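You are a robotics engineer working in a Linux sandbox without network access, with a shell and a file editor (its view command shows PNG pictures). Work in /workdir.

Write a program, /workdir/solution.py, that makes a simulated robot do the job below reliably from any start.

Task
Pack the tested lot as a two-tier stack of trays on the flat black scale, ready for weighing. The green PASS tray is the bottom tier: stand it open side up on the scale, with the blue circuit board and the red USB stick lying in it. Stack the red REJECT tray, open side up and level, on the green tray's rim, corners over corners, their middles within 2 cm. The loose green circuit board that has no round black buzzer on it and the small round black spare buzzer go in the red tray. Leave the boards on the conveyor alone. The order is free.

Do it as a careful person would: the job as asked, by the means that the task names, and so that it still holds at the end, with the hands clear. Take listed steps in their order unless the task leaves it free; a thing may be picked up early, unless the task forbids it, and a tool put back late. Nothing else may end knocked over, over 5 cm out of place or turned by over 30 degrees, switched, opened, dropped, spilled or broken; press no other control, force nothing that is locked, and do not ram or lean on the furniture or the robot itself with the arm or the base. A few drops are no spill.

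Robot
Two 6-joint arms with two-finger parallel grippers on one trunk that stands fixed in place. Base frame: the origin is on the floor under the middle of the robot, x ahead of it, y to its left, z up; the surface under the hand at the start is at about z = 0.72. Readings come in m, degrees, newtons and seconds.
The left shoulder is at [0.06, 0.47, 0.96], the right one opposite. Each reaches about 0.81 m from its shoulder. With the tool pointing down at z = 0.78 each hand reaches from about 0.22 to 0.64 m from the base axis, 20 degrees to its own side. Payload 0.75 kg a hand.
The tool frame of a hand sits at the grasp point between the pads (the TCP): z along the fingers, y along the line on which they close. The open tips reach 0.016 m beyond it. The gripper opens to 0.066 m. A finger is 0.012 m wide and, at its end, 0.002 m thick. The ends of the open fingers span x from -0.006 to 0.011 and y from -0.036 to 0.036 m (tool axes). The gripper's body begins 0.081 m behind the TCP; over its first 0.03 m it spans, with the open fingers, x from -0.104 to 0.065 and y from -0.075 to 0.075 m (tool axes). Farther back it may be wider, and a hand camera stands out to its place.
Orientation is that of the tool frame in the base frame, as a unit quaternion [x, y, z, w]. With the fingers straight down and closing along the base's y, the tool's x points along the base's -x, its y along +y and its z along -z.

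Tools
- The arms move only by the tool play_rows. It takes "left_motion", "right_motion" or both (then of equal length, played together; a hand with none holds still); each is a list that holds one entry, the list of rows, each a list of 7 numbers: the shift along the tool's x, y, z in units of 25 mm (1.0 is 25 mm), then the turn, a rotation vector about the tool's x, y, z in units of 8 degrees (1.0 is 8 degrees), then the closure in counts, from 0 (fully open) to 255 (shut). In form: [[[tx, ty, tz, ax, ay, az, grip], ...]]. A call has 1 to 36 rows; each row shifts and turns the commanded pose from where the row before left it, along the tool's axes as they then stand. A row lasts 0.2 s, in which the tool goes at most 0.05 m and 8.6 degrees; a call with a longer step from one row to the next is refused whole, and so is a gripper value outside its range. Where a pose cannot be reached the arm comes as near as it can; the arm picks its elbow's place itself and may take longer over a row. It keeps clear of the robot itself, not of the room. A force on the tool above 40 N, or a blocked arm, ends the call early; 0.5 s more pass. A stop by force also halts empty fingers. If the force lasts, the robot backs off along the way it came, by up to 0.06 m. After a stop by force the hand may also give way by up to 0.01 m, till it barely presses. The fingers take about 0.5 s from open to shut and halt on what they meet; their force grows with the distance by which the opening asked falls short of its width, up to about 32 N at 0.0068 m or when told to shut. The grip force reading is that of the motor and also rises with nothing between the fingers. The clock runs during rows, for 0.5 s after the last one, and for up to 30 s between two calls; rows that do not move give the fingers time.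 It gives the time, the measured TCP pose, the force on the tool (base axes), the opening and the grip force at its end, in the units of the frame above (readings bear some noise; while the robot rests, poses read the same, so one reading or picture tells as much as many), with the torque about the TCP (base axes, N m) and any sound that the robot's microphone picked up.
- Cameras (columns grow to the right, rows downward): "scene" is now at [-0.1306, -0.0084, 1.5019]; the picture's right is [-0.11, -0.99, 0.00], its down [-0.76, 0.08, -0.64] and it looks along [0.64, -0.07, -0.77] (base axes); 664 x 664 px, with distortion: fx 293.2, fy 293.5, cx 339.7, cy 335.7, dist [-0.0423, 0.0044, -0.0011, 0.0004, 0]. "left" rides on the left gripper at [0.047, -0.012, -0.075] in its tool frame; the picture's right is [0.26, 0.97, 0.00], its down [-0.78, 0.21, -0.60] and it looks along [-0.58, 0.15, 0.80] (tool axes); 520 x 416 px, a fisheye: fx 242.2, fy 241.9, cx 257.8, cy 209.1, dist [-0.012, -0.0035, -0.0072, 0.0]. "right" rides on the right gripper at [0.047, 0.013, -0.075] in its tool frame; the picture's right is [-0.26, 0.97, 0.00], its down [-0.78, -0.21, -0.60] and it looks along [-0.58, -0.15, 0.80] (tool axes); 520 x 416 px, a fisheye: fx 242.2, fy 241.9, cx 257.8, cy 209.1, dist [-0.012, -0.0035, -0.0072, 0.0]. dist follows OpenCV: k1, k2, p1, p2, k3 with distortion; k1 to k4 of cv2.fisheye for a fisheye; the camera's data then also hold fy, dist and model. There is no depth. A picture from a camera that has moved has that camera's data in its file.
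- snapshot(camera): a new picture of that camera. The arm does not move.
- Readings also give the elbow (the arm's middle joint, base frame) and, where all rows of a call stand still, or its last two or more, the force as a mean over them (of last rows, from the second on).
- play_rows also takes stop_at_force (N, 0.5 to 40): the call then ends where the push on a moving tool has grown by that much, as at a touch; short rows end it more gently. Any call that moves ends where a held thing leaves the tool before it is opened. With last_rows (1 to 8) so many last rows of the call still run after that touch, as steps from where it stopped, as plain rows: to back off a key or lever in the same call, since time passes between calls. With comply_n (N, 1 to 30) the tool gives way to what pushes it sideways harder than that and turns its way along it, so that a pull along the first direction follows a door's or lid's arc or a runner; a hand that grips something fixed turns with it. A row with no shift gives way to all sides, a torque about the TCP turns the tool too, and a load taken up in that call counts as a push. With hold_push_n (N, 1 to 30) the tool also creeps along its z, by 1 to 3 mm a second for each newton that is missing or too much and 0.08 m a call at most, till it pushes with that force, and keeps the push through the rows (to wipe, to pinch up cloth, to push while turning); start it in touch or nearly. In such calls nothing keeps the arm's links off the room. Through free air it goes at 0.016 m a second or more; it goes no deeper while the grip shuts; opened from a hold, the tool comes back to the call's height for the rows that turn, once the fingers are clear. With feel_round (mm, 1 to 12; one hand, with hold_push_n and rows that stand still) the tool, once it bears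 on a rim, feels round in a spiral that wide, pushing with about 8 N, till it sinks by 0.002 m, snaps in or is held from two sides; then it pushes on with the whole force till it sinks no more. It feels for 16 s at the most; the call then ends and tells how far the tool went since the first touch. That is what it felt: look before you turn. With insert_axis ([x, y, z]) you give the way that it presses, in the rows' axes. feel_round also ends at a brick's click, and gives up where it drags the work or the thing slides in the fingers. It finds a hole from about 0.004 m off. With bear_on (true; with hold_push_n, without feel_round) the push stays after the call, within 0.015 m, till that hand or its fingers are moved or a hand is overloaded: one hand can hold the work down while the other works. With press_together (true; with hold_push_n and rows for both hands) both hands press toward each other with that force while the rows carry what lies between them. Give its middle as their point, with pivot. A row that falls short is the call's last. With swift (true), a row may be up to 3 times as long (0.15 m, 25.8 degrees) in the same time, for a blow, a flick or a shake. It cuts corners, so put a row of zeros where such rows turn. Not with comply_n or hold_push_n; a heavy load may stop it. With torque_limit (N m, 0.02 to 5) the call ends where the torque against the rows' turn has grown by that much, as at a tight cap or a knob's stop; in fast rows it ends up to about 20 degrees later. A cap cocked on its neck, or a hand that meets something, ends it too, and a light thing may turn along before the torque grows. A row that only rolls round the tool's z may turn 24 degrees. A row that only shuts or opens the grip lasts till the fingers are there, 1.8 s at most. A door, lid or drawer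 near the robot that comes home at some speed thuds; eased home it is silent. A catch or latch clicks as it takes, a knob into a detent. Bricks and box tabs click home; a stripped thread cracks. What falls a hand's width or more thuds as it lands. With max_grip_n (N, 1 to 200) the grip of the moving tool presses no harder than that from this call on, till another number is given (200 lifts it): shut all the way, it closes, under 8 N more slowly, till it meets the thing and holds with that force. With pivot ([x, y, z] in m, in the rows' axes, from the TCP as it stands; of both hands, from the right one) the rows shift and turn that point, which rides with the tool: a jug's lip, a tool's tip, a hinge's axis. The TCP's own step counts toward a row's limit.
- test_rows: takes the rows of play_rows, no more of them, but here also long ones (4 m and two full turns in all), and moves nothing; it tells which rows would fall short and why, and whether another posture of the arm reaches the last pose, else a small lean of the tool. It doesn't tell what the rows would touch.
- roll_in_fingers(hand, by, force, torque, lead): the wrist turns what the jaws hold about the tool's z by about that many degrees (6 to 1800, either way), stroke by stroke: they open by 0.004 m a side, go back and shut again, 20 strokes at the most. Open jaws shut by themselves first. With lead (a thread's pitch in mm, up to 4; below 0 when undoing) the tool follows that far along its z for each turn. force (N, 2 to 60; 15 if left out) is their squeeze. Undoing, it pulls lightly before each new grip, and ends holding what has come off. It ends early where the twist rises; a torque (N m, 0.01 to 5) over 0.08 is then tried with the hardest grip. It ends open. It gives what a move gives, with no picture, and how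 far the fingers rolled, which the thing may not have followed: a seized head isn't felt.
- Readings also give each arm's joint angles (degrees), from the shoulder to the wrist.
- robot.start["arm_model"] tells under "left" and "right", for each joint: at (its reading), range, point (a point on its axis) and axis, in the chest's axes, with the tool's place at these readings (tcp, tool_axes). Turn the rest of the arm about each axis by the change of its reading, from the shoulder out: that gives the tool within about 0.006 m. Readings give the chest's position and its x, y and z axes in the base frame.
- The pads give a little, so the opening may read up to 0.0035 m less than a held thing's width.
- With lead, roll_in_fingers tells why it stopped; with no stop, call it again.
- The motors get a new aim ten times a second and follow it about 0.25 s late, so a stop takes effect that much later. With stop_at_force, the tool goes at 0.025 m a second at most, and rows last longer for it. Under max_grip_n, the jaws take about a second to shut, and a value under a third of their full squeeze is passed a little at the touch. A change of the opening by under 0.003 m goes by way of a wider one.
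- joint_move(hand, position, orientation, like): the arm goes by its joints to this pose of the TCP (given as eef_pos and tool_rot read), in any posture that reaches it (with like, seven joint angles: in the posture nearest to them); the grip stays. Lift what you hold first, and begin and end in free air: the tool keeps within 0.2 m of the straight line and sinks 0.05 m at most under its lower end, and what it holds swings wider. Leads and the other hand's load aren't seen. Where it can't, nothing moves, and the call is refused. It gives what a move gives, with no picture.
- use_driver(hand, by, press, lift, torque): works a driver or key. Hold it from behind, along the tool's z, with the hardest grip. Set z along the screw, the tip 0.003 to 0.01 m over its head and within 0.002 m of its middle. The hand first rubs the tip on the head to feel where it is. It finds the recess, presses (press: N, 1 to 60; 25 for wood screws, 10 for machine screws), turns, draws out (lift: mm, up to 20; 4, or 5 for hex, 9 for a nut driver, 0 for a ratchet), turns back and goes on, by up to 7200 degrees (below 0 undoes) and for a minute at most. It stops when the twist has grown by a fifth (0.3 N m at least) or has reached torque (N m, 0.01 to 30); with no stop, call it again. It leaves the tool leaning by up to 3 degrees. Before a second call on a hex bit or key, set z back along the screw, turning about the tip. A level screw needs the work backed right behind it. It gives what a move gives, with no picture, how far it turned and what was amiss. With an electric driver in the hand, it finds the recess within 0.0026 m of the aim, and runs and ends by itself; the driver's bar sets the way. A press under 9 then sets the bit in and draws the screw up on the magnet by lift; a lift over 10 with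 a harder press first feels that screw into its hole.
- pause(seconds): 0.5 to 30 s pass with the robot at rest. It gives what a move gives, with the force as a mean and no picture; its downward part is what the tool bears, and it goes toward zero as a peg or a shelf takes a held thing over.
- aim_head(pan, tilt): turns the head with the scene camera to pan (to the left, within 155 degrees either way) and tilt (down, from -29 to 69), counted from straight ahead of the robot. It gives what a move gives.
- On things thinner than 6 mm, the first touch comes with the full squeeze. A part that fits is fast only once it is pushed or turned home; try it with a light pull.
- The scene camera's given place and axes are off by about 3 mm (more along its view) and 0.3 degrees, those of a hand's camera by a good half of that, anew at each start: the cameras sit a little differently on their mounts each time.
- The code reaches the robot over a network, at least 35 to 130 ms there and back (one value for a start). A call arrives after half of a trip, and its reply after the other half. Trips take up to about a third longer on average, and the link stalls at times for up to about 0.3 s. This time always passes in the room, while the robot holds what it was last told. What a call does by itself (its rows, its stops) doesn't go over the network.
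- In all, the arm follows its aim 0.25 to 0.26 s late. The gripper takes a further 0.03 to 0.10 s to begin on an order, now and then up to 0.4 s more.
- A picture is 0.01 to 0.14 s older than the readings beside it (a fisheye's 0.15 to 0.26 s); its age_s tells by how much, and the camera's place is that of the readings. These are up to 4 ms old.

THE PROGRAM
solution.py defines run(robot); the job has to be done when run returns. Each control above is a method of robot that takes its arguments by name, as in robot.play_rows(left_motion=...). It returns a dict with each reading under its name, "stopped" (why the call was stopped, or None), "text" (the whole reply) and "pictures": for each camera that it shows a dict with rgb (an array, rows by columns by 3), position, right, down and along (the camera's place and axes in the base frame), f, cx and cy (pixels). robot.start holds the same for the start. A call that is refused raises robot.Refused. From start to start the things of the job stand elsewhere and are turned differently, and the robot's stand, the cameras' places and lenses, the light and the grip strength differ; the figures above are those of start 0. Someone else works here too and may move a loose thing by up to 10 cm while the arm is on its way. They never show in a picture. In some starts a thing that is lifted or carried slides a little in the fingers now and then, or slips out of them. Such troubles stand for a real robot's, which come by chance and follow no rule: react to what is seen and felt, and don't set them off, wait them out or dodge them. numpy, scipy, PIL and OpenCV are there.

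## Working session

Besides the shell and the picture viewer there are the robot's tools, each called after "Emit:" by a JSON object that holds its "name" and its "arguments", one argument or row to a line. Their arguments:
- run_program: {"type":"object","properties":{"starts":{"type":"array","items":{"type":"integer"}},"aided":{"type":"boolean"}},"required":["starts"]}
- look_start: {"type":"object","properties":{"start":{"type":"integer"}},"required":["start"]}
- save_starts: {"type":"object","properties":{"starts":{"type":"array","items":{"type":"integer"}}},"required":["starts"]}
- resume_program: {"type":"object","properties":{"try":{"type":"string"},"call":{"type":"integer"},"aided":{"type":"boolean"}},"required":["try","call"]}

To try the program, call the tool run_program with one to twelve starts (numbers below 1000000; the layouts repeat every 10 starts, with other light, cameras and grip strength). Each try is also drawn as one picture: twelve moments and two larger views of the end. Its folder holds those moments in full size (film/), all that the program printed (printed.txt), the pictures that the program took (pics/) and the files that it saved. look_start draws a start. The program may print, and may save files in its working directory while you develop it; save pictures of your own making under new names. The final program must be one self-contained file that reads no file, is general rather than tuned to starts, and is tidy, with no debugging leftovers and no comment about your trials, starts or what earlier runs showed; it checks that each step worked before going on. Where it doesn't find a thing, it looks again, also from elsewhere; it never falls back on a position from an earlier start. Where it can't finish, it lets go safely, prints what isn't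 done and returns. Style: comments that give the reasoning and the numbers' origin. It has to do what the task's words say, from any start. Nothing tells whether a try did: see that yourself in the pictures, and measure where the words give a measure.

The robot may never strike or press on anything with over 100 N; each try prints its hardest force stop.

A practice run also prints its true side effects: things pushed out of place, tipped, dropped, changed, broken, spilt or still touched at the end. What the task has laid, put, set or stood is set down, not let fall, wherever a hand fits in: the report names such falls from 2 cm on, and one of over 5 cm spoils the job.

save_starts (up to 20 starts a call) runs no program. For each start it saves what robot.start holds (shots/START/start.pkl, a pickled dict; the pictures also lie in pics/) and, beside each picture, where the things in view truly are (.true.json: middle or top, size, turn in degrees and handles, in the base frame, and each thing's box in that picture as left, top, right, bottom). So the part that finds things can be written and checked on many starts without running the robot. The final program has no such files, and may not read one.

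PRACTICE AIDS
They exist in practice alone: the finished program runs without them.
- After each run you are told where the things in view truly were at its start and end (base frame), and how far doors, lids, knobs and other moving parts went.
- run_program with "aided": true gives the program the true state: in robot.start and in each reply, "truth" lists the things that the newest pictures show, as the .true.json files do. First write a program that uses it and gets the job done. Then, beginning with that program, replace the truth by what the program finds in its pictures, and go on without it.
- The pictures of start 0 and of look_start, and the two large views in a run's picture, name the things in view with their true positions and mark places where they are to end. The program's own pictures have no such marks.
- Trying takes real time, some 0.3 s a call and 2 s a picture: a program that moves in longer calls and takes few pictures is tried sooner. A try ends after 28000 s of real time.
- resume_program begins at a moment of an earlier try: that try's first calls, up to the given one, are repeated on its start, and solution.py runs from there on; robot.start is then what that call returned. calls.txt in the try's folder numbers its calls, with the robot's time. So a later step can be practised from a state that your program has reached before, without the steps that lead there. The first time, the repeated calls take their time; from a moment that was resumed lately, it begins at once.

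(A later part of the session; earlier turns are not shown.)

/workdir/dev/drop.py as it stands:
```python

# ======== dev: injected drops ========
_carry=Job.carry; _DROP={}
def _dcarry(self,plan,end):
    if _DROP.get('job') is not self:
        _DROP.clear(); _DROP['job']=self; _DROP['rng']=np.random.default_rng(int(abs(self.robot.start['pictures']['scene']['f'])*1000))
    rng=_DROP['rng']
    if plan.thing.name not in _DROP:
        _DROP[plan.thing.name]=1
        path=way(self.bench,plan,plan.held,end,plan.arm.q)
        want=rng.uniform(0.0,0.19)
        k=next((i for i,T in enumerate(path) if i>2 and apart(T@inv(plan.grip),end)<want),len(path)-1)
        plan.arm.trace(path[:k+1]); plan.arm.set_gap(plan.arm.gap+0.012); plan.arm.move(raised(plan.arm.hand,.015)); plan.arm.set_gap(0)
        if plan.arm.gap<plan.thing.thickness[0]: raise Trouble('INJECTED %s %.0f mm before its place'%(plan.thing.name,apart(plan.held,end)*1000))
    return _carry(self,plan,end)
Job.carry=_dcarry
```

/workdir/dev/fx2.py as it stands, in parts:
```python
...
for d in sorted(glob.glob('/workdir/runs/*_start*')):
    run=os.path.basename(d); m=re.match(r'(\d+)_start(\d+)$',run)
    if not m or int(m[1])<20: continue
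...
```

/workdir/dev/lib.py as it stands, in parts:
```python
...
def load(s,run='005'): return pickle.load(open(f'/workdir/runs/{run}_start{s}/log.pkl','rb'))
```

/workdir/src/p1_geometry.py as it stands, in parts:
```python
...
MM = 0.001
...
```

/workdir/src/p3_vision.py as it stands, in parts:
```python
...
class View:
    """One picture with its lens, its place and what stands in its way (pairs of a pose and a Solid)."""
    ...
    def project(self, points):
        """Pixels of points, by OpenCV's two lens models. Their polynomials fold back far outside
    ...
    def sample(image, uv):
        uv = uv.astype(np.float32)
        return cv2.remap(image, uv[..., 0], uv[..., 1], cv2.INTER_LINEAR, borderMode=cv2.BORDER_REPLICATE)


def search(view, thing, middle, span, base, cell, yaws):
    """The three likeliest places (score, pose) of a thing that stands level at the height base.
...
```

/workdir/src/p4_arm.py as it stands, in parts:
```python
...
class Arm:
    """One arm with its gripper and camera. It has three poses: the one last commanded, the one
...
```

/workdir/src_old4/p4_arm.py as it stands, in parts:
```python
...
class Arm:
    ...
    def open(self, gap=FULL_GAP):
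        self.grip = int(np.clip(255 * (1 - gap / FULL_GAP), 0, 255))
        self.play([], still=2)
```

View /workdir/v/a.png

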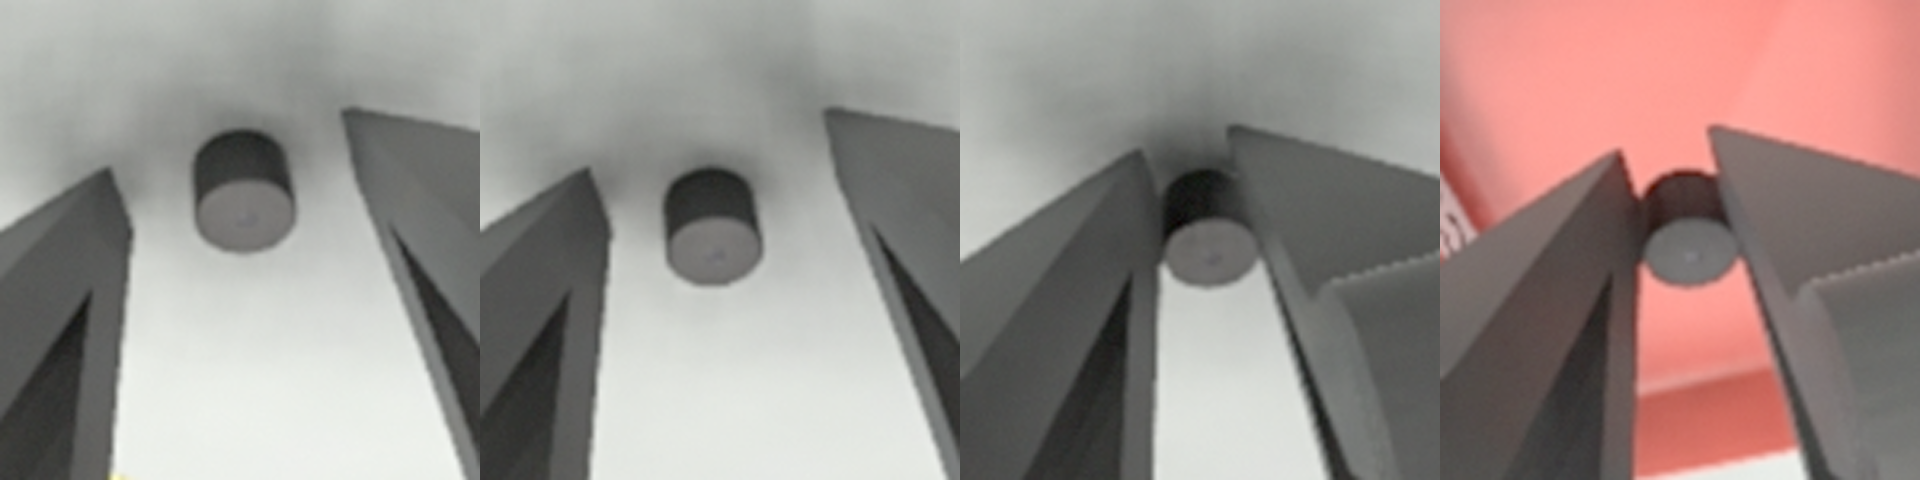

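```bash
cd /workdir/dev && cat > t1.py <<'E'
from lib import *
import re
fs={}
for f in sorted(glob.glob('/workdir/runs/*/pics/000_right.png')): fs[int(re.search(r'start(\d+)',f).group(1))]=f
print(len(fs))
for side in ('right','left'):
    ims=np.array([cv2.imread(f.replace('right',side)).mean(2) for f in fs.values()])
    M=np.median(ims/np.percentile(ims,80,axis=(1,2))[:,None,None],0)
    cv2.imwrite(f'/workdir/v/m_{side}.png',np.uint8(np.clip(M,0,1)**.6*255))
s=pickle.load(open('/workdir/shots/1/start.pkl','rb')); out=[]
for side in ('left','right'):
    class R: start=s
    a=Arm(R,side); v=View(a.lens,place=a.mount)
    im=cv2.resize(cv2.imread(f'/workdir/v/m_{side}.png')[90:330,110:410],None,fx=3,fy=3,interpolation=cv2.INTER_CUBIC)
    for sg in (-1,1):
        for p,c in (((6,33,16),(0,0,255)),((-6,33,16),(255,0,0)),((6,35,16),(0,255,255)),((11,33,0),(0,255,0)),((8,33,18),(255,0,255))):
            uv=v.project(np.array([p])*(1,sg,1)*MM)[0]; cv2.circle(im,tuple(np.round((uv-(110,90)+.5)*3).astype(int)),2,c,-1)
    out.append(im)
cv2.imwrite('/workdir/v/a.png',np.hstack(out))
E
python3 t1.py; sed -n 75,330p ../src/p3_vision.py
```

```text
188
    def shows(self, points):
        """Which points lie in the picture, outside a fisheye's dark corners, and are not hidden."""
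        uv = self.project(points)
        h, w = self.rgb.shape[:2]
        ok = (uv > 3).all(-1) & (uv < (w - 4, h - 4)).all(-1)
        if self.lens["model"] == "fisheye":
            ok &= np.linalg.norm(uv - (self.lens["cx"], self.lens["cy"]), axis=-1) < 0.48 * w
        for place, solid in self.blockers:
            back = inv(place)
            ok[ok] = ~solid.hides(apply(back, self.place[:3, 3]), apply(back, points[ok]))
        return ok

    def map(self, colour):
        """The tint of each pixel: by how much a colour outweighs the others. Dark is taken as a
        logarithm, so that it steps alike in light and in shade, and any colour counts against it."""
        if colour not in self.maps:
            r, g, b = np.moveaxis(self.rgb, -1, 0)
            if colour == "red":
                tint = r - np.maximum(g, b)
            elif colour == "green":
                tint = np.minimum(g - r, 1.3 * (g - b))
            elif colour == "blue":
                tint = b - (r + g) / 2
            else:
                tint = -50 * np.log(self.rgb.max(-1) + 0.7 * np.ptp(self.rgb, axis=-1) + 10)
            self.maps[colour] = tint
        return self.maps[colour]

    def likeness(self, colour, points, seen):
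        """How surely, from 0 to 1, a grid of points shows a colour."""
        (low, high), uv = SURELY[colour], self.project(points)
        tint, weight = self.sample(self.map(colour), uv), 1
        if colour == "dark" and seen.any():
            # The lighter third of what is in view is the ground; the red tray's shaded floor is not black.
            tint -= np.percentile(tint[seen], 35)
            weight = np.clip((60 - self.sample(self.map("red"), uv)) / 35, 0, 1)
        return np.clip((tint - low) / (high - low), 0, 1) * weight

    @staticmethod
    def sample(image, uv):
        uv = uv.astype(np.float32)
        return cv2.remap(image, uv[..., 0], uv[..., 1], cv2.INTER_LINEAR, borderMode=cv2.BORDER_REPLICATE)


def search(view, thing, middle, span, base, cell, yaws):
    """The three likeliest places (score, pose) of a thing that stands level at the height base.

    The picture is laid flat on the thing's plane, where its size is known, and matched with its
    stencil: a place scores by the colour inside, less the colour in the ring and its unevenness."""
    z, eye = base + thing.outline_z.mean(), view.place[:3, 3]
    yaws = yaws[:1] if isinstance(thing, Buzzer) else yaws
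    # The ring has to lie beyond the blur, which is about two pixels.
    ring = max(thing.ring, 2.2 * np.linalg.norm(np.r_[middle, z] - eye) / view.lens["f"])
    stencils = [thing.stencil(yaw, eye - np.r_[middle, base], cell, ring) for yaw in yaws]
    n = len(stencils[0][0]) // 2
    xs, ys = (m + cell * np.arange(-k - n, k + n + 1) for m, k in zip(middle, np.ceil(span / cell)))
    grid = np.stack(np.meshgrid(xs, ys, [z], indexing="ij"), -1)[:, :, 0]
    valid = np.float32(view.shows(grid))
    image = view.likeness(thing.colour, grid, valid > 0) * valid
    shape = [fft.next_fast_len(k, True) for k in valid.shape]
    spectra = fft.rfft2(np.stack([valid, image, image ** 2]), shape)

    def means(mask, layers):
        product = spectra[:layers] * fft.rfft2(mask / mask.sum(), shape).conj()
        return fft.irfft2(product, shape)[:, :len(xs) - 2 * n, :len(ys) - 2 * n]

    scores = []
    for inside, outside in stencils:
        (shown, colour), (free, around, square) = means(inside, 2), means(outside, 3)
        around, square = around / np.maximum(free, 0.05), square / np.maximum(free, 0.05)
        spread = np.sqrt(np.maximum(square - around ** 2, 0))
        # Up to 40 % of the inside may be hidden, as by the fingers, at no loss.
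        contrast = colour / np.maximum(shown, 0.6) - around - thing.fussy * spread
        scores.append(contrast * np.minimum(free / thing.bare, 1))
    best, centres, places = np.max(scores, axis=0), grid[n:-n, n:-n, :2], []
    for _ in range(3):
        at = np.unravel_index(best.argmax(), best.shape)
        places.append((best[at], flat(*centres[at], base, yaws[np.argmax([s[at] for s in scores])])))
        best[np.linalg.norm(centres - centres[at], axis=-1) < thing.size[0]] = -1
    return places


def search_near(view, thing, T, span, yaws=FINE_TURNS):
    """The likeliest place (score, pose) within span of T, in the plane of T."""
    score, step = search(view.within(T), thing, np.zeros(2), np.full(2, span), 0, thing.cell, yaws)[0]
    return score, T @ step


def find_edges(view, thing, T, reach):
    """Search across the visible outline, up to reach pixels, for where the thing's colour ends.
    Gives the outline's points, the ways across it, the pixels found and their weights."""
    eye = apply(inv(T), view.place[:3, 3])
    points, normals = thing.outline(eye)
    seen = view.shows(apply(T, points))
    for part in thing.parts:
        seen &= ~part.hides(eye, points)
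    points, normals = points[seen], normals[seen]
    if len(points) < 4:
        return None
    tangents = np.cross((0, 0, 1), normals)
    uv, ahead, out = (view.project(apply(T, points + d * MM)) for d in (0, tangents, normals))
    along = (ahead - uv) / np.linalg.norm(ahead - uv, axis=1, keepdims=True)
    across = along[:, ::-1] * (1, -1)
    across *= np.sign(((out - uv) * across).sum(1, keepdims=True))

    # Profiles in half pixels, averaged over four pixels along the edge against the grain.
    steps = np.arange(-reach - 3, reach + 3.1, 0.5)
    lines = uv[:, None] + across[:, None] * steps[:, None]
    profile = np.mean([view.sample(view.map(thing.colour), lines + along[:, None] * s)
                       for s in (-1.5, -0.5, 0.5, 1.5)], axis=0)
    # The slope of a Gaussian one pixel wide, scaled to tell the height of a step.
    taps = np.arange(-6, 7)
    kernel = -taps * np.exp(-taps ** 2 / 8.0)
    fall = cv2.filter2D(profile, -1, np.float32(kernel / kernel[:6].sum())[None])[:, 5:-5]
    steps = steps[5:-5]

    # The steepest fall wins, a near one before a far one; a parabola places it between the samples.
    peak = (fall[:, 1:-1] >= fall[:, :-2]) & (fall[:, 1:-1] >= fall[:, 2:])
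    best = 1 + np.argmax(peak * fall[:, 1:-1] * (1 - 0.5 * (steps[1:-1] / reach) ** 2), axis=1)
    rows = np.arange(len(points))
    a, b, c = fall[rows, best - 1], fall[rows, best], fall[rows, best + 1]
    offset = steps[best] + 0.25 * np.clip((a - c) / np.minimum(a - 2 * b + c, -1e-6), -1, 1)
    # A fall of 4 is no more than grain; from 12 on it counts in full.
    weight = np.clip((b - 4) / 8, 0, 1) * peak[rows, best - 1]
    return points, across, uv + across * offset[:, None], weight


class Fit:
    """A pose with its standard deviations, and how many of the outline's visible points lie on edges."""

    def __init__(self, T=None, good=(), spread=None):
        self.pose, self.spread, self.score = T, spread, 0.0
        self.shown, self.count = len(good), int(np.sum(good))
        self.share = self.count / max(self.shown, 1)


def fit_outline(view, thing, guess, sigma):
    """The pose near guess at which the thing's outline lies on the edges of its colour.

    Gauss-Newton with robust weights. The search for edges narrows from the thing's slack to 2.5
    pixels, the width of a blurred edge; a point within half of that lies on its edge."""
    T, prior = guess, np.diag(1 / np.square(sigma))
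    pixels = thing.slack * view.lens["f"] / np.linalg.norm(guess[:3, 3] - view.place[:3, 3])
    for reach in np.geomspace(max(pixels, 2.5), 2.5, 5):
        edges = find_edges(view, thing, T, reach)
        if edges is None:
            return Fit()
        points, across, found, weight = edges

        def misfit(U):
            return ((view.project(apply(U, points)) - found) * across).sum(1)

        for scale in np.geomspace(reach / 2, max(reach / 6, 0.5), 4):
            r = misfit(T)
            J = np.column_stack([(misfit(plus(T, d)) - r) / 1e-5 for d in np.eye(6) * 1e-5])
            w = weight / (1 + (r / scale) ** 2) ** 2 / (2 * scale) ** 2
            H = J.T @ (J * w[:, None]) + prior
            T = plus(T, -np.linalg.solve(H, J.T @ (w * r) + prior @ minus(T, guess)))
    return Fit(T, (np.abs(misfit(T)) < 1.2) & (weight > 0.3), np.sqrt(np.diag(np.linalg.inv(H))))


def propped(view, thing, T):
    """Poses that look much like the level pose T, of a thing that leans with one side on another.
    The tilts are those of a tray or board that rests on the scale's edge or on a rim."""
    sight = view.place[:3, 3] - T[:3, 3]
    for tilt, axis in itertools.product(np.array([12, -12, 28, -28]) * DEG, np.eye(3)[:2]):
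        U = T @ pose(R=turn(*axis * tilt))
        yield pose(sight / sight[2] * (T[2, 3] - apply(U, thing.corners)[:, 2].min())) @ U


def find(view, thing, middle, span, base, sigma):
    """Fits of the thing within span of middle, the likeliest first.

    Its last pose and the peaks of a coarse search are each refined; a peak also crosswise, since a
    partly hidden thing matches either way. A fit at the last pose counts half as much again."""
    known = [] if thing.pose is None else [thing.pose if thing.aslant else levelled(thing.pose, base)]
    peaks = search(view, thing, np.array(middle), np.array(span), base, 2 * thing.cell, COARSE_TURNS)
    guesses = known + [T @ flat(0, 0, 0, yaw) for score, T in peaks if score > 0.03 for yaw in (0, np.pi / 2)]
    if thing.aslant:
        sigma, guesses = LOOSE_SIGMA, guesses[:3] + [U for T in guesses[1:3] for U in propped(view, thing, T)]
    fits = []
    for guess in guesses:
        score, near = search_near(view, thing, guess, 10 * thing.cell)
        fit = max((fit_outline(view, thing, T, sigma) for T in (near, guess)), key=lambda fit: fit.count * fit.share)
        if thing.aslant and fit.share > thing.least:
            score = search_near(view, thing, fit.pose, 0, [0])[0]
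        fit.score = score * thing.trust(fit)
        if fit.score > thing.faint and fit.share > thing.least:
            fits.append(fit)
    return sorted(fits, key=lambda fit: -fit.score * (1 + 0.5 * any(apart(fit.pose, K) < 25 * MM for K in known)))
```

View /workdir/v/a.png

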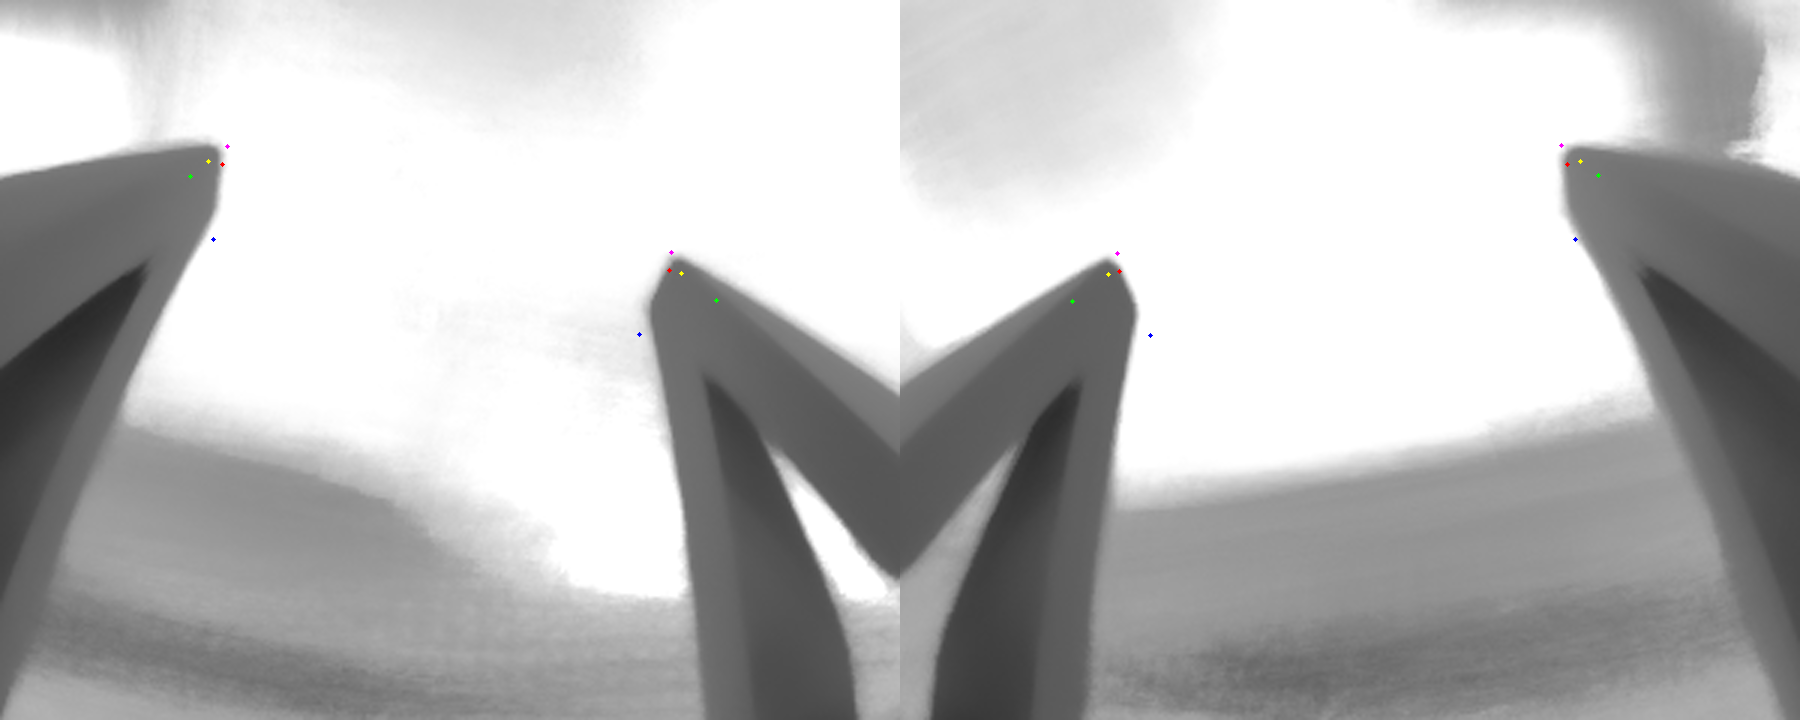

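```bash
cd /workdir/dev && cat > t2.py <<'E'
from lib import *
import re
fs={}
for f in sorted(glob.glob('/workdir/runs/*/pics/000_right.png')): fs[int(re.search(r'start(\d+)',f).group(1))]=f
def grad(im):
    g=np.log(cv2.GaussianBlur(np.float32(im),(0,0),1.0)+10); return cv2.Sobel(g,-1,1,0)/8,cv2.Sobel(g,-1,0,1)/8
res={}
for side,tips in (('right',[(180,177),(333,139)]),('left',[(182,139),(336,177)])):
    M=cv2.imread(f'/workdir/v/m_{side}.png')[...,0]; mx,my=grad(M); out=[]
    for s,f in list(fs.items())+[(-1,'/workdir/runs/046_start41111/pics/000_right.png')]:
        gx,gy=grad(cv2.imread(f.replace('right',side)).max(2)); r=[]
        for (u,v) in tips:
            sl=np.s_[v-8:v+30,u-25:u+25]; big=np.s_[v-20:v+42,u-37:u+37]
            m=np.hypot(mx,my)[sl]; w=(m>0.5*m.max())/np.maximum(m,1e-6)
            c=cv2.matchTemplate(np.clip(gx[big],-.15,.15),np.float32(mx[sl]*w),cv2.TM_CCORR)+cv2.matchTemplate(np.clip(gy[big],-.15,.15),np.float32(my[sl]*w),cv2.TM_CCORR)
            y,x=np.unravel_index(c.argmax(),c.shape); r+=[x-12,y-12]
        out.append(r)
        if s in (41111,41888,4100,4211,4322,4433,4544,4655,4766,4877,4988,5099) and side=='right': print(s,r)
    out=np.array(out); ok=np.abs(out[:,1]-out[:,3])<4; o=out[ok]; m=(o[:,:2]+o[:,2:])/2
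    print(side,ok.sum(),'sd px',m.std(0),'pct v',np.percentile(m[:,1],[0,2,10,50,90,98,100]))
E
python3 t2.py
```

```text
4100 [np.int64(0), np.int64(2), np.int64(3), np.int64(2)]
4211 [np.int64(0), np.int64(-3), np.int64(2), np.int64(-4)]
4322 [np.int64(5), np.int64(-1), np.int64(2), np.int64(1)]
4433 [np.int64(-2), np.int64(-2), np.int64(-1), np.int64(-3)]
4544 [np.int64(1), np.int64(-1), np.int64(2), np.int64(-1)]
4655 [np.int64(0), np.int64(2), np.int64(-1), np.int64(3)]
4766 [np.int64(1), np.int64(5), np.int64(-2), np.int64(7)]
4877 [np.int64(2), np.int64(-1), np.int64(6), np.int64(-2)]
4988 [np.int64(1), np.int64(0), np.int64(2), np.int64(0)]
5099 [np.int64(0), np.int64(-3), np.int64(0), np.int64(-3)]
41111 [np.int64(0), np.int64(-2), np.int64(5), np.int64(-3)]
41888 [np.int64(1), np.int64(0), np.int64(-2), np.int64(1)]
right 189 sd px [2.4 2.7] pct v [-7.5 -5.5 -3.5  0.   3.5  5.   7.5]
left 189 sd px [2.3 2.6] pct v [-7.  -5.2 -3.   0.5  3.6  4.6  7.5]
```

```bash
cd /workdir/dev && cat > t3.py <<'E'
from lib import *
from scipy.optimize import minimize
s=pickle.load(open('/workdir/shots/1/start.pkl','rb')); V=[]
for side in ('left','right'):
    class R: start=s
    a=Arm(R,side); v=View(a.lens,place=a.mount)
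    M=cv2.GaussianBlur(np.float32(cv2.imread(f'/workdir/v/m_{side}.png')[...,0]),(0,0),1.2); V.append((v,M))
def poly(p): return np.array([(p[0],p[1],0),(p[2],p[3],16),(p[2],p[4],16),(p[5],p[4],16),(p[6],p[7],0)])
def score(p):
    S=0
    for v,M in V:
        for sg in (-1,1):
            c=v.project((poly(p)*MM+(0,.033,0))*(1,sg,1))
            for i in (0,2,3):
                uv=np.linspace(c[i],c[i+1],12)[2:-2]; t=c[i+1]-c[i]; n=t[::-1]*(1,-1)/np.linalg.norm(t)
                S+=np.abs(v.sample(M,(uv+n)[None])-v.sample(M,(uv-n)[None])).mean()
    return -S
p=np.array([13,6,8.5,2,0,-2.5,-6,0.])
r=minimize(lambda x:score(x)+0.5*((x-p)**2).sum(),p,method='Powell'); p=r.x; print(poly(p),r.fun)
out=[]
for (v,M),side in zip(V,('left','right')):
    im=cv2.resize(cv2.imread(f'/workdir/v/m_{side}.png')[110:240,130:390],None,fx=3.6,fy=3.6,interpolation=cv2.INTER_CUBIC)
    for sg in (-1,1):
        c=v.project((poly(p)*MM+(0,.033,0))*(1,sg,1)); cv2.polylines(im,[np.int32(np.round((c-(130,110)+.5)*3.6-.5))],False,(0,0,255),1)
    out.append(im)
cv2.imwrite('/workdir/v/a.png',np.hstack(out))
E
python3 t3.py
```

```text
[[12.8  5.7  0. ]
 [ 8.6  1.9 16. ]
 [ 8.6 -0.3 16. ]
 [-1.3 -0.3 16. ]
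 [-5.4  0.5  0. ]] -665.6310995966339
```

View /workdir/v/a.png

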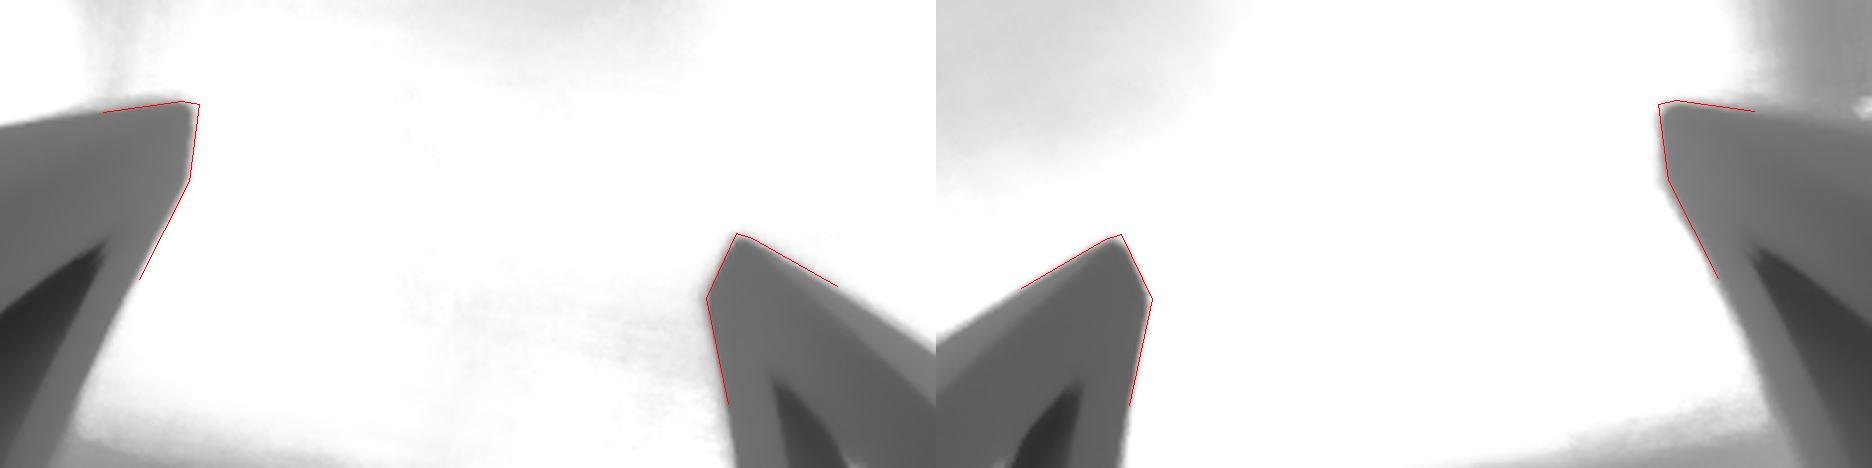

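```bash
cd /workdir && ls && cmp solution.py dev/final_v4.py && echo same && wc -l src/*.py && cat mk.sh && ls runs | tail -30
```

```text
__pycache__
dev
mk.sh
pics
runs
shots
solution.py
src
src_old1
src_old10
src_old2
src_old3
src_old4
src_old5
src_old6
src_old7
src_old8
src_old9
start0
tools_show.py
v
same
  136 src/p1_geometry.py
  253 src/p2_things.py
  264 src/p3_vision.py
  293 src/p4_arm.py
  282 src/p5_bench.py
  144 src/p6_plan.py
  384 src/p7_job.py
 1756 total
#!/bin/sh
cd /workdir
case "$1" in dev) cat src/p*.py dev/h.py > solution.py;; drop) cat src/p*.py dev/h.py dev/drop.py > solution.py;; *) cat src/p*.py > solution.py;; esac; python3 -m py_compile solution.py
041_start162
041_start164
041_start166
041_start167
041_start169
041_start176
041_start179
041_start32399
042_start169
044_start11
044_start164
044_start169
045_start10
045_start11
045_start160
045_start164
045_start169
045_start179
046_start41000
046_start41111
046_start41222
046_start41333
046_start41444
046_start41555
046_start41666
046_start41777
046_start41888
046_start41999
047_start41111
048_start41111
```

```bash
cd /workdir && cat src/p1_geometry.py src/p2_things.py
```

```text
"""Packs the tested lot as a two-tier stack of trays on the scale.

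The stack is built from the bottom up: green tray onto the scale, USB stick and blue board into
it, red tray onto its rim, buzzer and green board into that. So the trays are carried empty, and
the scale, in the middle of the bench, is a place that either arm reaches. Only a part that lies
on the scale, or that the stack would hide, is packed beforehand.

The scene camera tells where things stand, and all places are counted in its frame. The hands lie
millimetres and degrees from where their motors say, so before each grip the hand's camera looks
into a tray: a large, level outline at a known place, which gives the hand's true pose. Heights
are found by touch. The trays have 3 mm walls and no lip, so the free hand's camera watches the
rims while the red tray is set down.

The bench is surveyed anew after every step, and whatever is not in its place is done again. That
also covers a thing that someone has moved or that has slipped out of the fingers.

Numbers marked "given" are from the robot's description or the task. The sizes of the things and
fixtures, their colours and the joints' lag are measured on this equipment. Lengths are in metres
and angles in radians; poses are 4 x 4 matrices.
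"""

import collections
import contextlib
import copy
import itertools

import cv2
import numpy as np
from scipy import fft
from scipy.spatial import ConvexHull
from scipy.spatial.transform import Rotation

MM = 0.001
DEG = np.pi / 180


class Trouble(Exception):
    """A step did not work. The job frees the hands, looks at the bench again and goes on."""


# ---------------------------------------------------------------- geometry

def pose(p=(0, 0, 0), R=None):
    T = np.eye(4)
    T[:3, 3] = p
    if R is not None:
        T[:3, :3] = R
    return T


def turn(x=0.0, y=0.0, z=0.0):
    """Rotation matrix of a rotation vector."""
    return cv2.Rodrigues(np.array([x, y, z], float))[0]


def flat(x, y, z, yaw=0.0):
    """A level pose."""
    return pose((x, y, z), turn(z=yaw))


def raised(T, dz):
    return pose((0, 0, dz)) @ T


def inv(T):
    return pose(-T[:3, :3].T @ T[:3, 3], T[:3, :3].T)


def apply(T, points):
    return np.asarray(points, float) @ T[:3, :3].T + T[:3, 3]


def minus(A, B):
    """Shift and turn (six numbers, base axes) that take pose B to pose A."""
    return np.r_[A[:3, 3] - B[:3, 3], Rotation.from_matrix(A[:3, :3] @ B[:3, :3].T).as_rotvec()]


def plus(T, d):
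    """The inverse of minus: T, shifted and turned by d."""
    return pose(T[:3, 3] + d[:3], turn(*d[3:]) @ T[:3, :3])


def yaw_of(T):
    return np.arctan2(T[1, 0], T[0, 0])


def tilt_of(T):
    return np.arccos(np.clip(T[2, 2], -1, 1))


def levelled(T, z=None):
    """T without its tilt, and at the height z if that is given."""
    return flat(T[0, 3], T[1, 3], T[2, 3] if z is None else z, yaw_of(T))


def wrap(angle, period=2 * np.pi):
    return (angle + period / 2) % period - period / 2


def apart(A, B):
    """The distance between two poses, seen from above."""
    return np.linalg.norm(A[:2, 3] - B[:2, 3])


def between(some, others):
    """The least gap between two sets of balls (x, y, z, radius)."""
    return (np.linalg.norm(some[:, None, :3] - others[:, :3], axis=-1) - some[:, None, 3] - others[:, 3]).min()


def orthonormal(M):
    """The rotation nearest to M; axes are reported with few digits."""
    u, _, vt = np.linalg.svd(np.asarray(M, float))
    return u @ vt


def box(low, high):
    """The eight corners of a box, from low to high."""
    return np.array(list(itertools.product(*zip(low, high))), float)


class Solid:
    """A convex body, to ask what it hides from a camera."""

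    def __init__(self, corners, margin=0.0):
        self.corners = corners
        planes = np.unique(ConvexHull(corners).equations.round(6), axis=0)
        self.normals, self.offsets = planes[:, :3], planes[:, 3] - margin

    def hides(self, eye, points):
        """A line of sight is cut if it is behind all faces at once before it gets to its point."""
        start = self.normals @ eye + self.offsets
        rate = self.normals @ (points - eye).T
        t = -start[:, None] / np.where(np.abs(rate) < 1e-9, 1e-9, rate)
        enter = np.where(rate < 0, t, 0).max(0)
        leave = np.where(rate >= 0, t, 1).min(0)
        return enter < np.minimum(leave, 1)


# ---------------------------------------------------------------- things

TABLE = 0.72        # the bench's top (given)
WALL = 3 * MM       # a tray's walls and floor
FULL_GAP = 66 * MM  # the open gripper (given)
# With the fingers straight down an arm ends short of the scale. Each step of lean gains 24 mm,
# as the wrist lies 0.2 m behind the fingers.
LEANS = np.array([0, 7, -7, 14, -14, 21, -21, 28, -28, 35, -35, 42]) * DEG


def down(yaw=0.0, lean=0.0, roll=0.0):
    """Tool axes with the fingers down. The tool's x (the camera's side) points to yaw; a positive
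    lean tips the hand over to that side, a positive roll to the right of it."""
    return turn(z=yaw) @ turn(x=roll) @ turn(y=lean) @ np.diag([1.0, -1.0, -1.0])


def pinch(point, yaw, lean, roll=0.0):
    """The hand's pose when the lowest corner of its finger tips is level with point. The tips lie
    16 mm beyond the TCP (given); their corners lie 7 mm either side of x = 1 mm."""
    tips = pose(np.add(point, (0, 0, 7 * MM * abs(np.sin(lean)))), down(yaw, lean, roll))
    return tips @ pose((-1 * MM, 0, -16 * MM))


class Thing:
    """A thing of the job. Its frame: middle of the underside, x along its length, z up.

    A shape is its length, width and height in mm, and the two heights at which its near and far
    edges show. Its seat is its pose on its holder (the scale or a tray), or in the base frame if
    it has none; so what is packed goes along with its tray. A thing is astray from when it has
    left the fingers unplanned till it has been set down properly.

    What can be carried also has grips (hand poses in its frame), openings (gaps to come down with,
    the preferred one first) and a thickness (the gaps that can be read while it is held).
    """

    corner = 2 * MM  # the rounded part of a corner, left out of the outline
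    pitch = 2 * MM   # between the points of the outline
    cell = 1.5 * MM  # grid of the search, a small part of the thing's width
    ring = 4 * MM    # width of the ring round it, in which its colour should not show
    band = np.inf    # how far in from the outline its colour should show
    slack = 3 * MM   # how far an edge may lie from where the search put it; less than to the next edge
    fussy = 0.5      # how much an uneven ring counts against a place
    bare = 0.4       # the share of the ring that has to be in view for a full score
    faint = 0.15     # the least score that counts as seen; a clear view scores 0.5 to 1
    least = 0.45     # the least share of the visible outline that has to lie on edges
    parts = ()       # raised parts of another colour

    def __init__(self, name, colour, *shapes):
        self.name, self.colour, self.shapes = name, colour, shapes
        self.holder, self.seat, self.astray = None, None, False
        self.take_shape(shapes[0])

    def take_shape(self, shape):
        self.shape = shape
        self.size, self.outline_z = np.array(shape[:3]) * MM, np.array(shape[3:]) * MM
        self.corners = box(self.size * [-.5, -.5, 0], self.size * [.5, .5, 1])
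        self.rim = self.edge()

    @property
    def pose(self):
        """Where it is in the base frame; None if that is not known."""
        if self.holder is None:
            return self.seat
        return None if self.holder.pose is None else self.holder.pose @ self.seat

    @property
    def aslant(self):
        """Whether it may lean on others; the small things are too short to bridge anything."""
        return self.astray and self.size[0] > 60 * MM

    def put(self, T, holder=None):
        self.holder, self.seat = holder, T if holder is None else inv(holder.pose) @ T

    def lose(self, T=None):
        """Note that it lies somewhere near its last pose, or near T, perhaps on a slant."""
        self.put(self.pose if T is None else T)
        self.astray = True

    def turned_like(self, T, like):
        """An outline does not tell the ends apart: T or T turned end for end, whichever is nearer to like."""
        return T if like is None or T[:3, 0] @ like[:3, 0] >= 0 else T @ flat(0, 0, 0, np.pi)

    def trust(self, fit):
        """What a patch of its colour is worth, by the share of the outline that lies on edges."""
        return fit.share ** 1.5

    def blocks(self):
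        """Boxes (low and high corner) that a hand must keep out of."""
        return [(self.corners[0], self.corners[-1])]

    def covers(self, point, margin=0.0):
        return (np.abs(apply(inv(self.pose), point)[:2]) < self.size[:2] / 2 + margin).all()

    def edge(self):
        """Points round its underside, with their outward normals."""
        half = self.size[:2] / 2
        points, normals = [], []
        for axis, sign in itertools.product((0, 1), (-1, 1)):
            n, t = np.eye(3)[axis] * sign, np.eye(3)[1 - axis]
            span = half[1 - axis] - self.corner
            for s in np.linspace(-span, span, int(2 * span / self.pitch) + 2):
                points.append(n * half[axis] + t * s)
                normals.append(n)
        return np.array(points), np.array(normals)

    def outline(self, eye):
        """Points on the silhouette seen from eye: the foot of the sides that face it, the top of the others."""
        points, normals = self.rim[0].copy(), self.rim[1]
        points[:, 2] = np.where(((eye - points) * normals).sum(1) > 0, *self.outline_z)
        return points, normals

    def stencil(self, yaw, eye, cell, ring):
        """Masks of the silhouette and of a ring round it, as seen on the plane at half its height.
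        The blurred strip along the outline belongs to neither."""
        n = int((np.linalg.norm(self.size) * 0.7 + 2 * ring) / cell)

        def drawn(points):
            rays = points @ turn(z=yaw).T - eye
            on_plane = eye[:2] + rays[:, :2] * (self.outline_z.mean() - eye[2]) / rays[:, 2:]
            hull = cv2.convexHull(np.int32(np.round((on_plane[:, ::-1] / cell + n) * 16)))
            return cv2.fillConvexPoly(np.zeros((2 * n + 1, 2 * n + 1), np.uint8), hull, 1, shift=4)

        inside = drawn(np.vstack([self.rim[0] + (0, 0, z) for z in self.outline_z]))
        distance = cv2.distanceTransform(1 - inside, cv2.DIST_L2, 5) * cell
        around = (distance > ring / 2) & (distance < ring * 1.5)
        depth = (cv2.distanceTransform(inside, cv2.DIST_L2, 5) - 0.5) * cell
        inside &= (depth > ring / 6) & (depth < self.band)
        for part in self.parts:
            inside &= 1 - drawn(part.corners)
        return np.float32(inside), np.float32(around)


class Front(Thing):
    """The conveyor's blue front, a landmark. More blue stands behind it, so its ring is uneven."""

    cell, fussy, faint = 4 * MM, 0.0, 0.3


class Scale(Thing):
    """Only its border counts, since a tray may cover the rest. Shadows and fixtures are dark
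    too, so its outline weighs more than its colour."""

    corner, pitch = 22 * MM, 6 * MM
    cell, ring = 4 * MM, 8 * MM
    slack, band = 12 * MM, 17 * MM
    faint = 0.05

    def trust(self, fit):
        """It is read from the robot's side. A sheen can hide its near end, so that the rest looks
        like a scale that stands crosswise; only a clear view is believed in that."""
        return fit.share ** 3 * (1 if abs(wrap(yaw_of(fit.pose), np.pi)) < 45 * DEG else 0.2)


class Tray(Thing):
    """Too wide for the gripper, so it is pinched by a wall."""

    corner, pitch = 7 * MM, 5 * MM
    cell, ring = 3 * MM, 8 * MM
    slack, band = 15 * MM, 20 * MM
    # The opening leaves 15 mm either side of the wall. The pads give, so a wall reads about 2 mm.
    openings, thickness = (34 * MM,), (0.5 * MM, 6 * MM)

    def blocks(self):
        low, high = self.corners[0], self.corners[-1]
        return [wall for axis in np.eye(3, dtype=bool)[:2] for wall in
                ((low, np.where(axis, low + WALL, high)), (np.where(axis, high - WALL, low), high))]

    def grips(self):
        """At the middle of a wall, where the weight does not twist it in the pads, with 22 mm of
        wall between them and the tips 10 mm over the floor."""
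        for side in range(4):
            out = side * np.pi / 2
            middle = turn(z=out)[:, 0] * (self.size[side % 2] - WALL) / 2 + (0, 0, 13 * MM)
            for camera, lean in itertools.product((-1, 1), LEANS):
                yield pinch(middle, out + camera * np.pi / 2, lean)


class Board(Thing):
    """Its top is 5 mm high and carries two connector rows, 6 mm wide, 25 mm either side of its
    middle. Its whole width leaves the open fingers only 2 mm a side, so it is pinched by a row,
    unless it lies on its face."""

    corner, pitch = 2 * MM, 3 * MM
    cell, ring = 2 * MM, 4 * MM
    slack, faint = 4 * MM, 0.08
    parts = [Solid(box((-38 * MM, s * 22 * MM, 5 * MM), (38 * MM, s * 28 * MM, 12 * MM))) for s in (-1, 1)]
    overturned = False

    @property
    def openings(self):
        return (FULL_GAP,) if self.overturned else (24 * MM,)

    @property
    def thickness(self):
        return (50 * MM, 63 * MM) if self.overturned else (2.5 * MM, 10 * MM)

    def grips(self):
        """Within 10 mm of a row's middle, as other parts stand near its ends; a hand that leans for
        reach takes its own side of that. The 3 degrees of roll let the inner finger land on the
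        board first, so that the outer one closes over the board's edge and not against it."""
        for row, yaw, lean in itertools.product((-1, 1), (0, np.pi), LEANS):
            along = np.cos(yaw) * np.clip(lean / (15 * DEG), -1, 1) * 10 * MM
            if self.overturned:
                yield pinch((0, row * 1 * MM, 0), yaw, lean)
            else:
                yield pinch((along, row * 25 * MM, 5 * MM), yaw, lean, row * np.cos(yaw) * 3 * DEG)

    def note_side(self, view):
        """On the underside the board's own colour shows where the black connectors would."""
        rows = apply(self.pose, np.array([(x, y, 11) for x in np.linspace(-34, 34, 30) for y in (-25, 25)]) * MM)
        seen = view.shows(rows)
        tint = view.sample(view.map(self.colour), view.project(rows)[None])[0]
        self.overturned = seen.sum() > 10 and np.median(tint[seen]) > 15


class Stick(Thing):
    """Its frame is that of its red body, which is gripped across its width."""

    openings, thickness = (36 * MM, 28 * MM), (6 * MM, 21 * MM)

    def blocks(self):
        """The bare plug stands out by up to 14 mm, at either end for all the outline tells."""
        return [(self.corners[0] - (14 * MM, 0, 0), self.corners[-1] + (14 * MM, 0, 0))]

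    def grips(self):
        """A rolled hand gets in beside a wall; it is raised by what its lower finger sinks."""
        for yaw, lean, roll in itertools.product((0, np.pi), LEANS, (0, 12 * DEG, -12 * DEG)):
            yield pinch((0, 0, 14 * MM * abs(roll)), yaw, lean, roll)


class Buzzer(Thing):
    """A dark dot of a few pixels, like any screw or hole; what sets it apart is the bare bench all round."""

    cell, ring = 1 * MM, 4 * MM
    fussy, bare, faint, least = 2.0, 0.8, 0.12, 0.52
    openings, thickness = (30 * MM, 22 * MM), (7 * MM, 15 * MM)

    def grips(self):
        for yaw, lean in itertools.product(np.arange(0, 360, 30) * DEG, LEANS):
            yield pinch((0, 0, 0), yaw, lean)

    def trust(self, fit):
        return 0.5 + 0.5 * fit.share

    def turned_like(self, T, like):
        return T if like is None else pose(T[:3, 3], like[:3, :3])

    def edge(self):
        angles = np.arange(0, 360, 15) * DEG
        normals = np.column_stack([np.cos(angles), np.sin(angles), 0 * angles])
        return normals * self.size[0] / 2, normals
```

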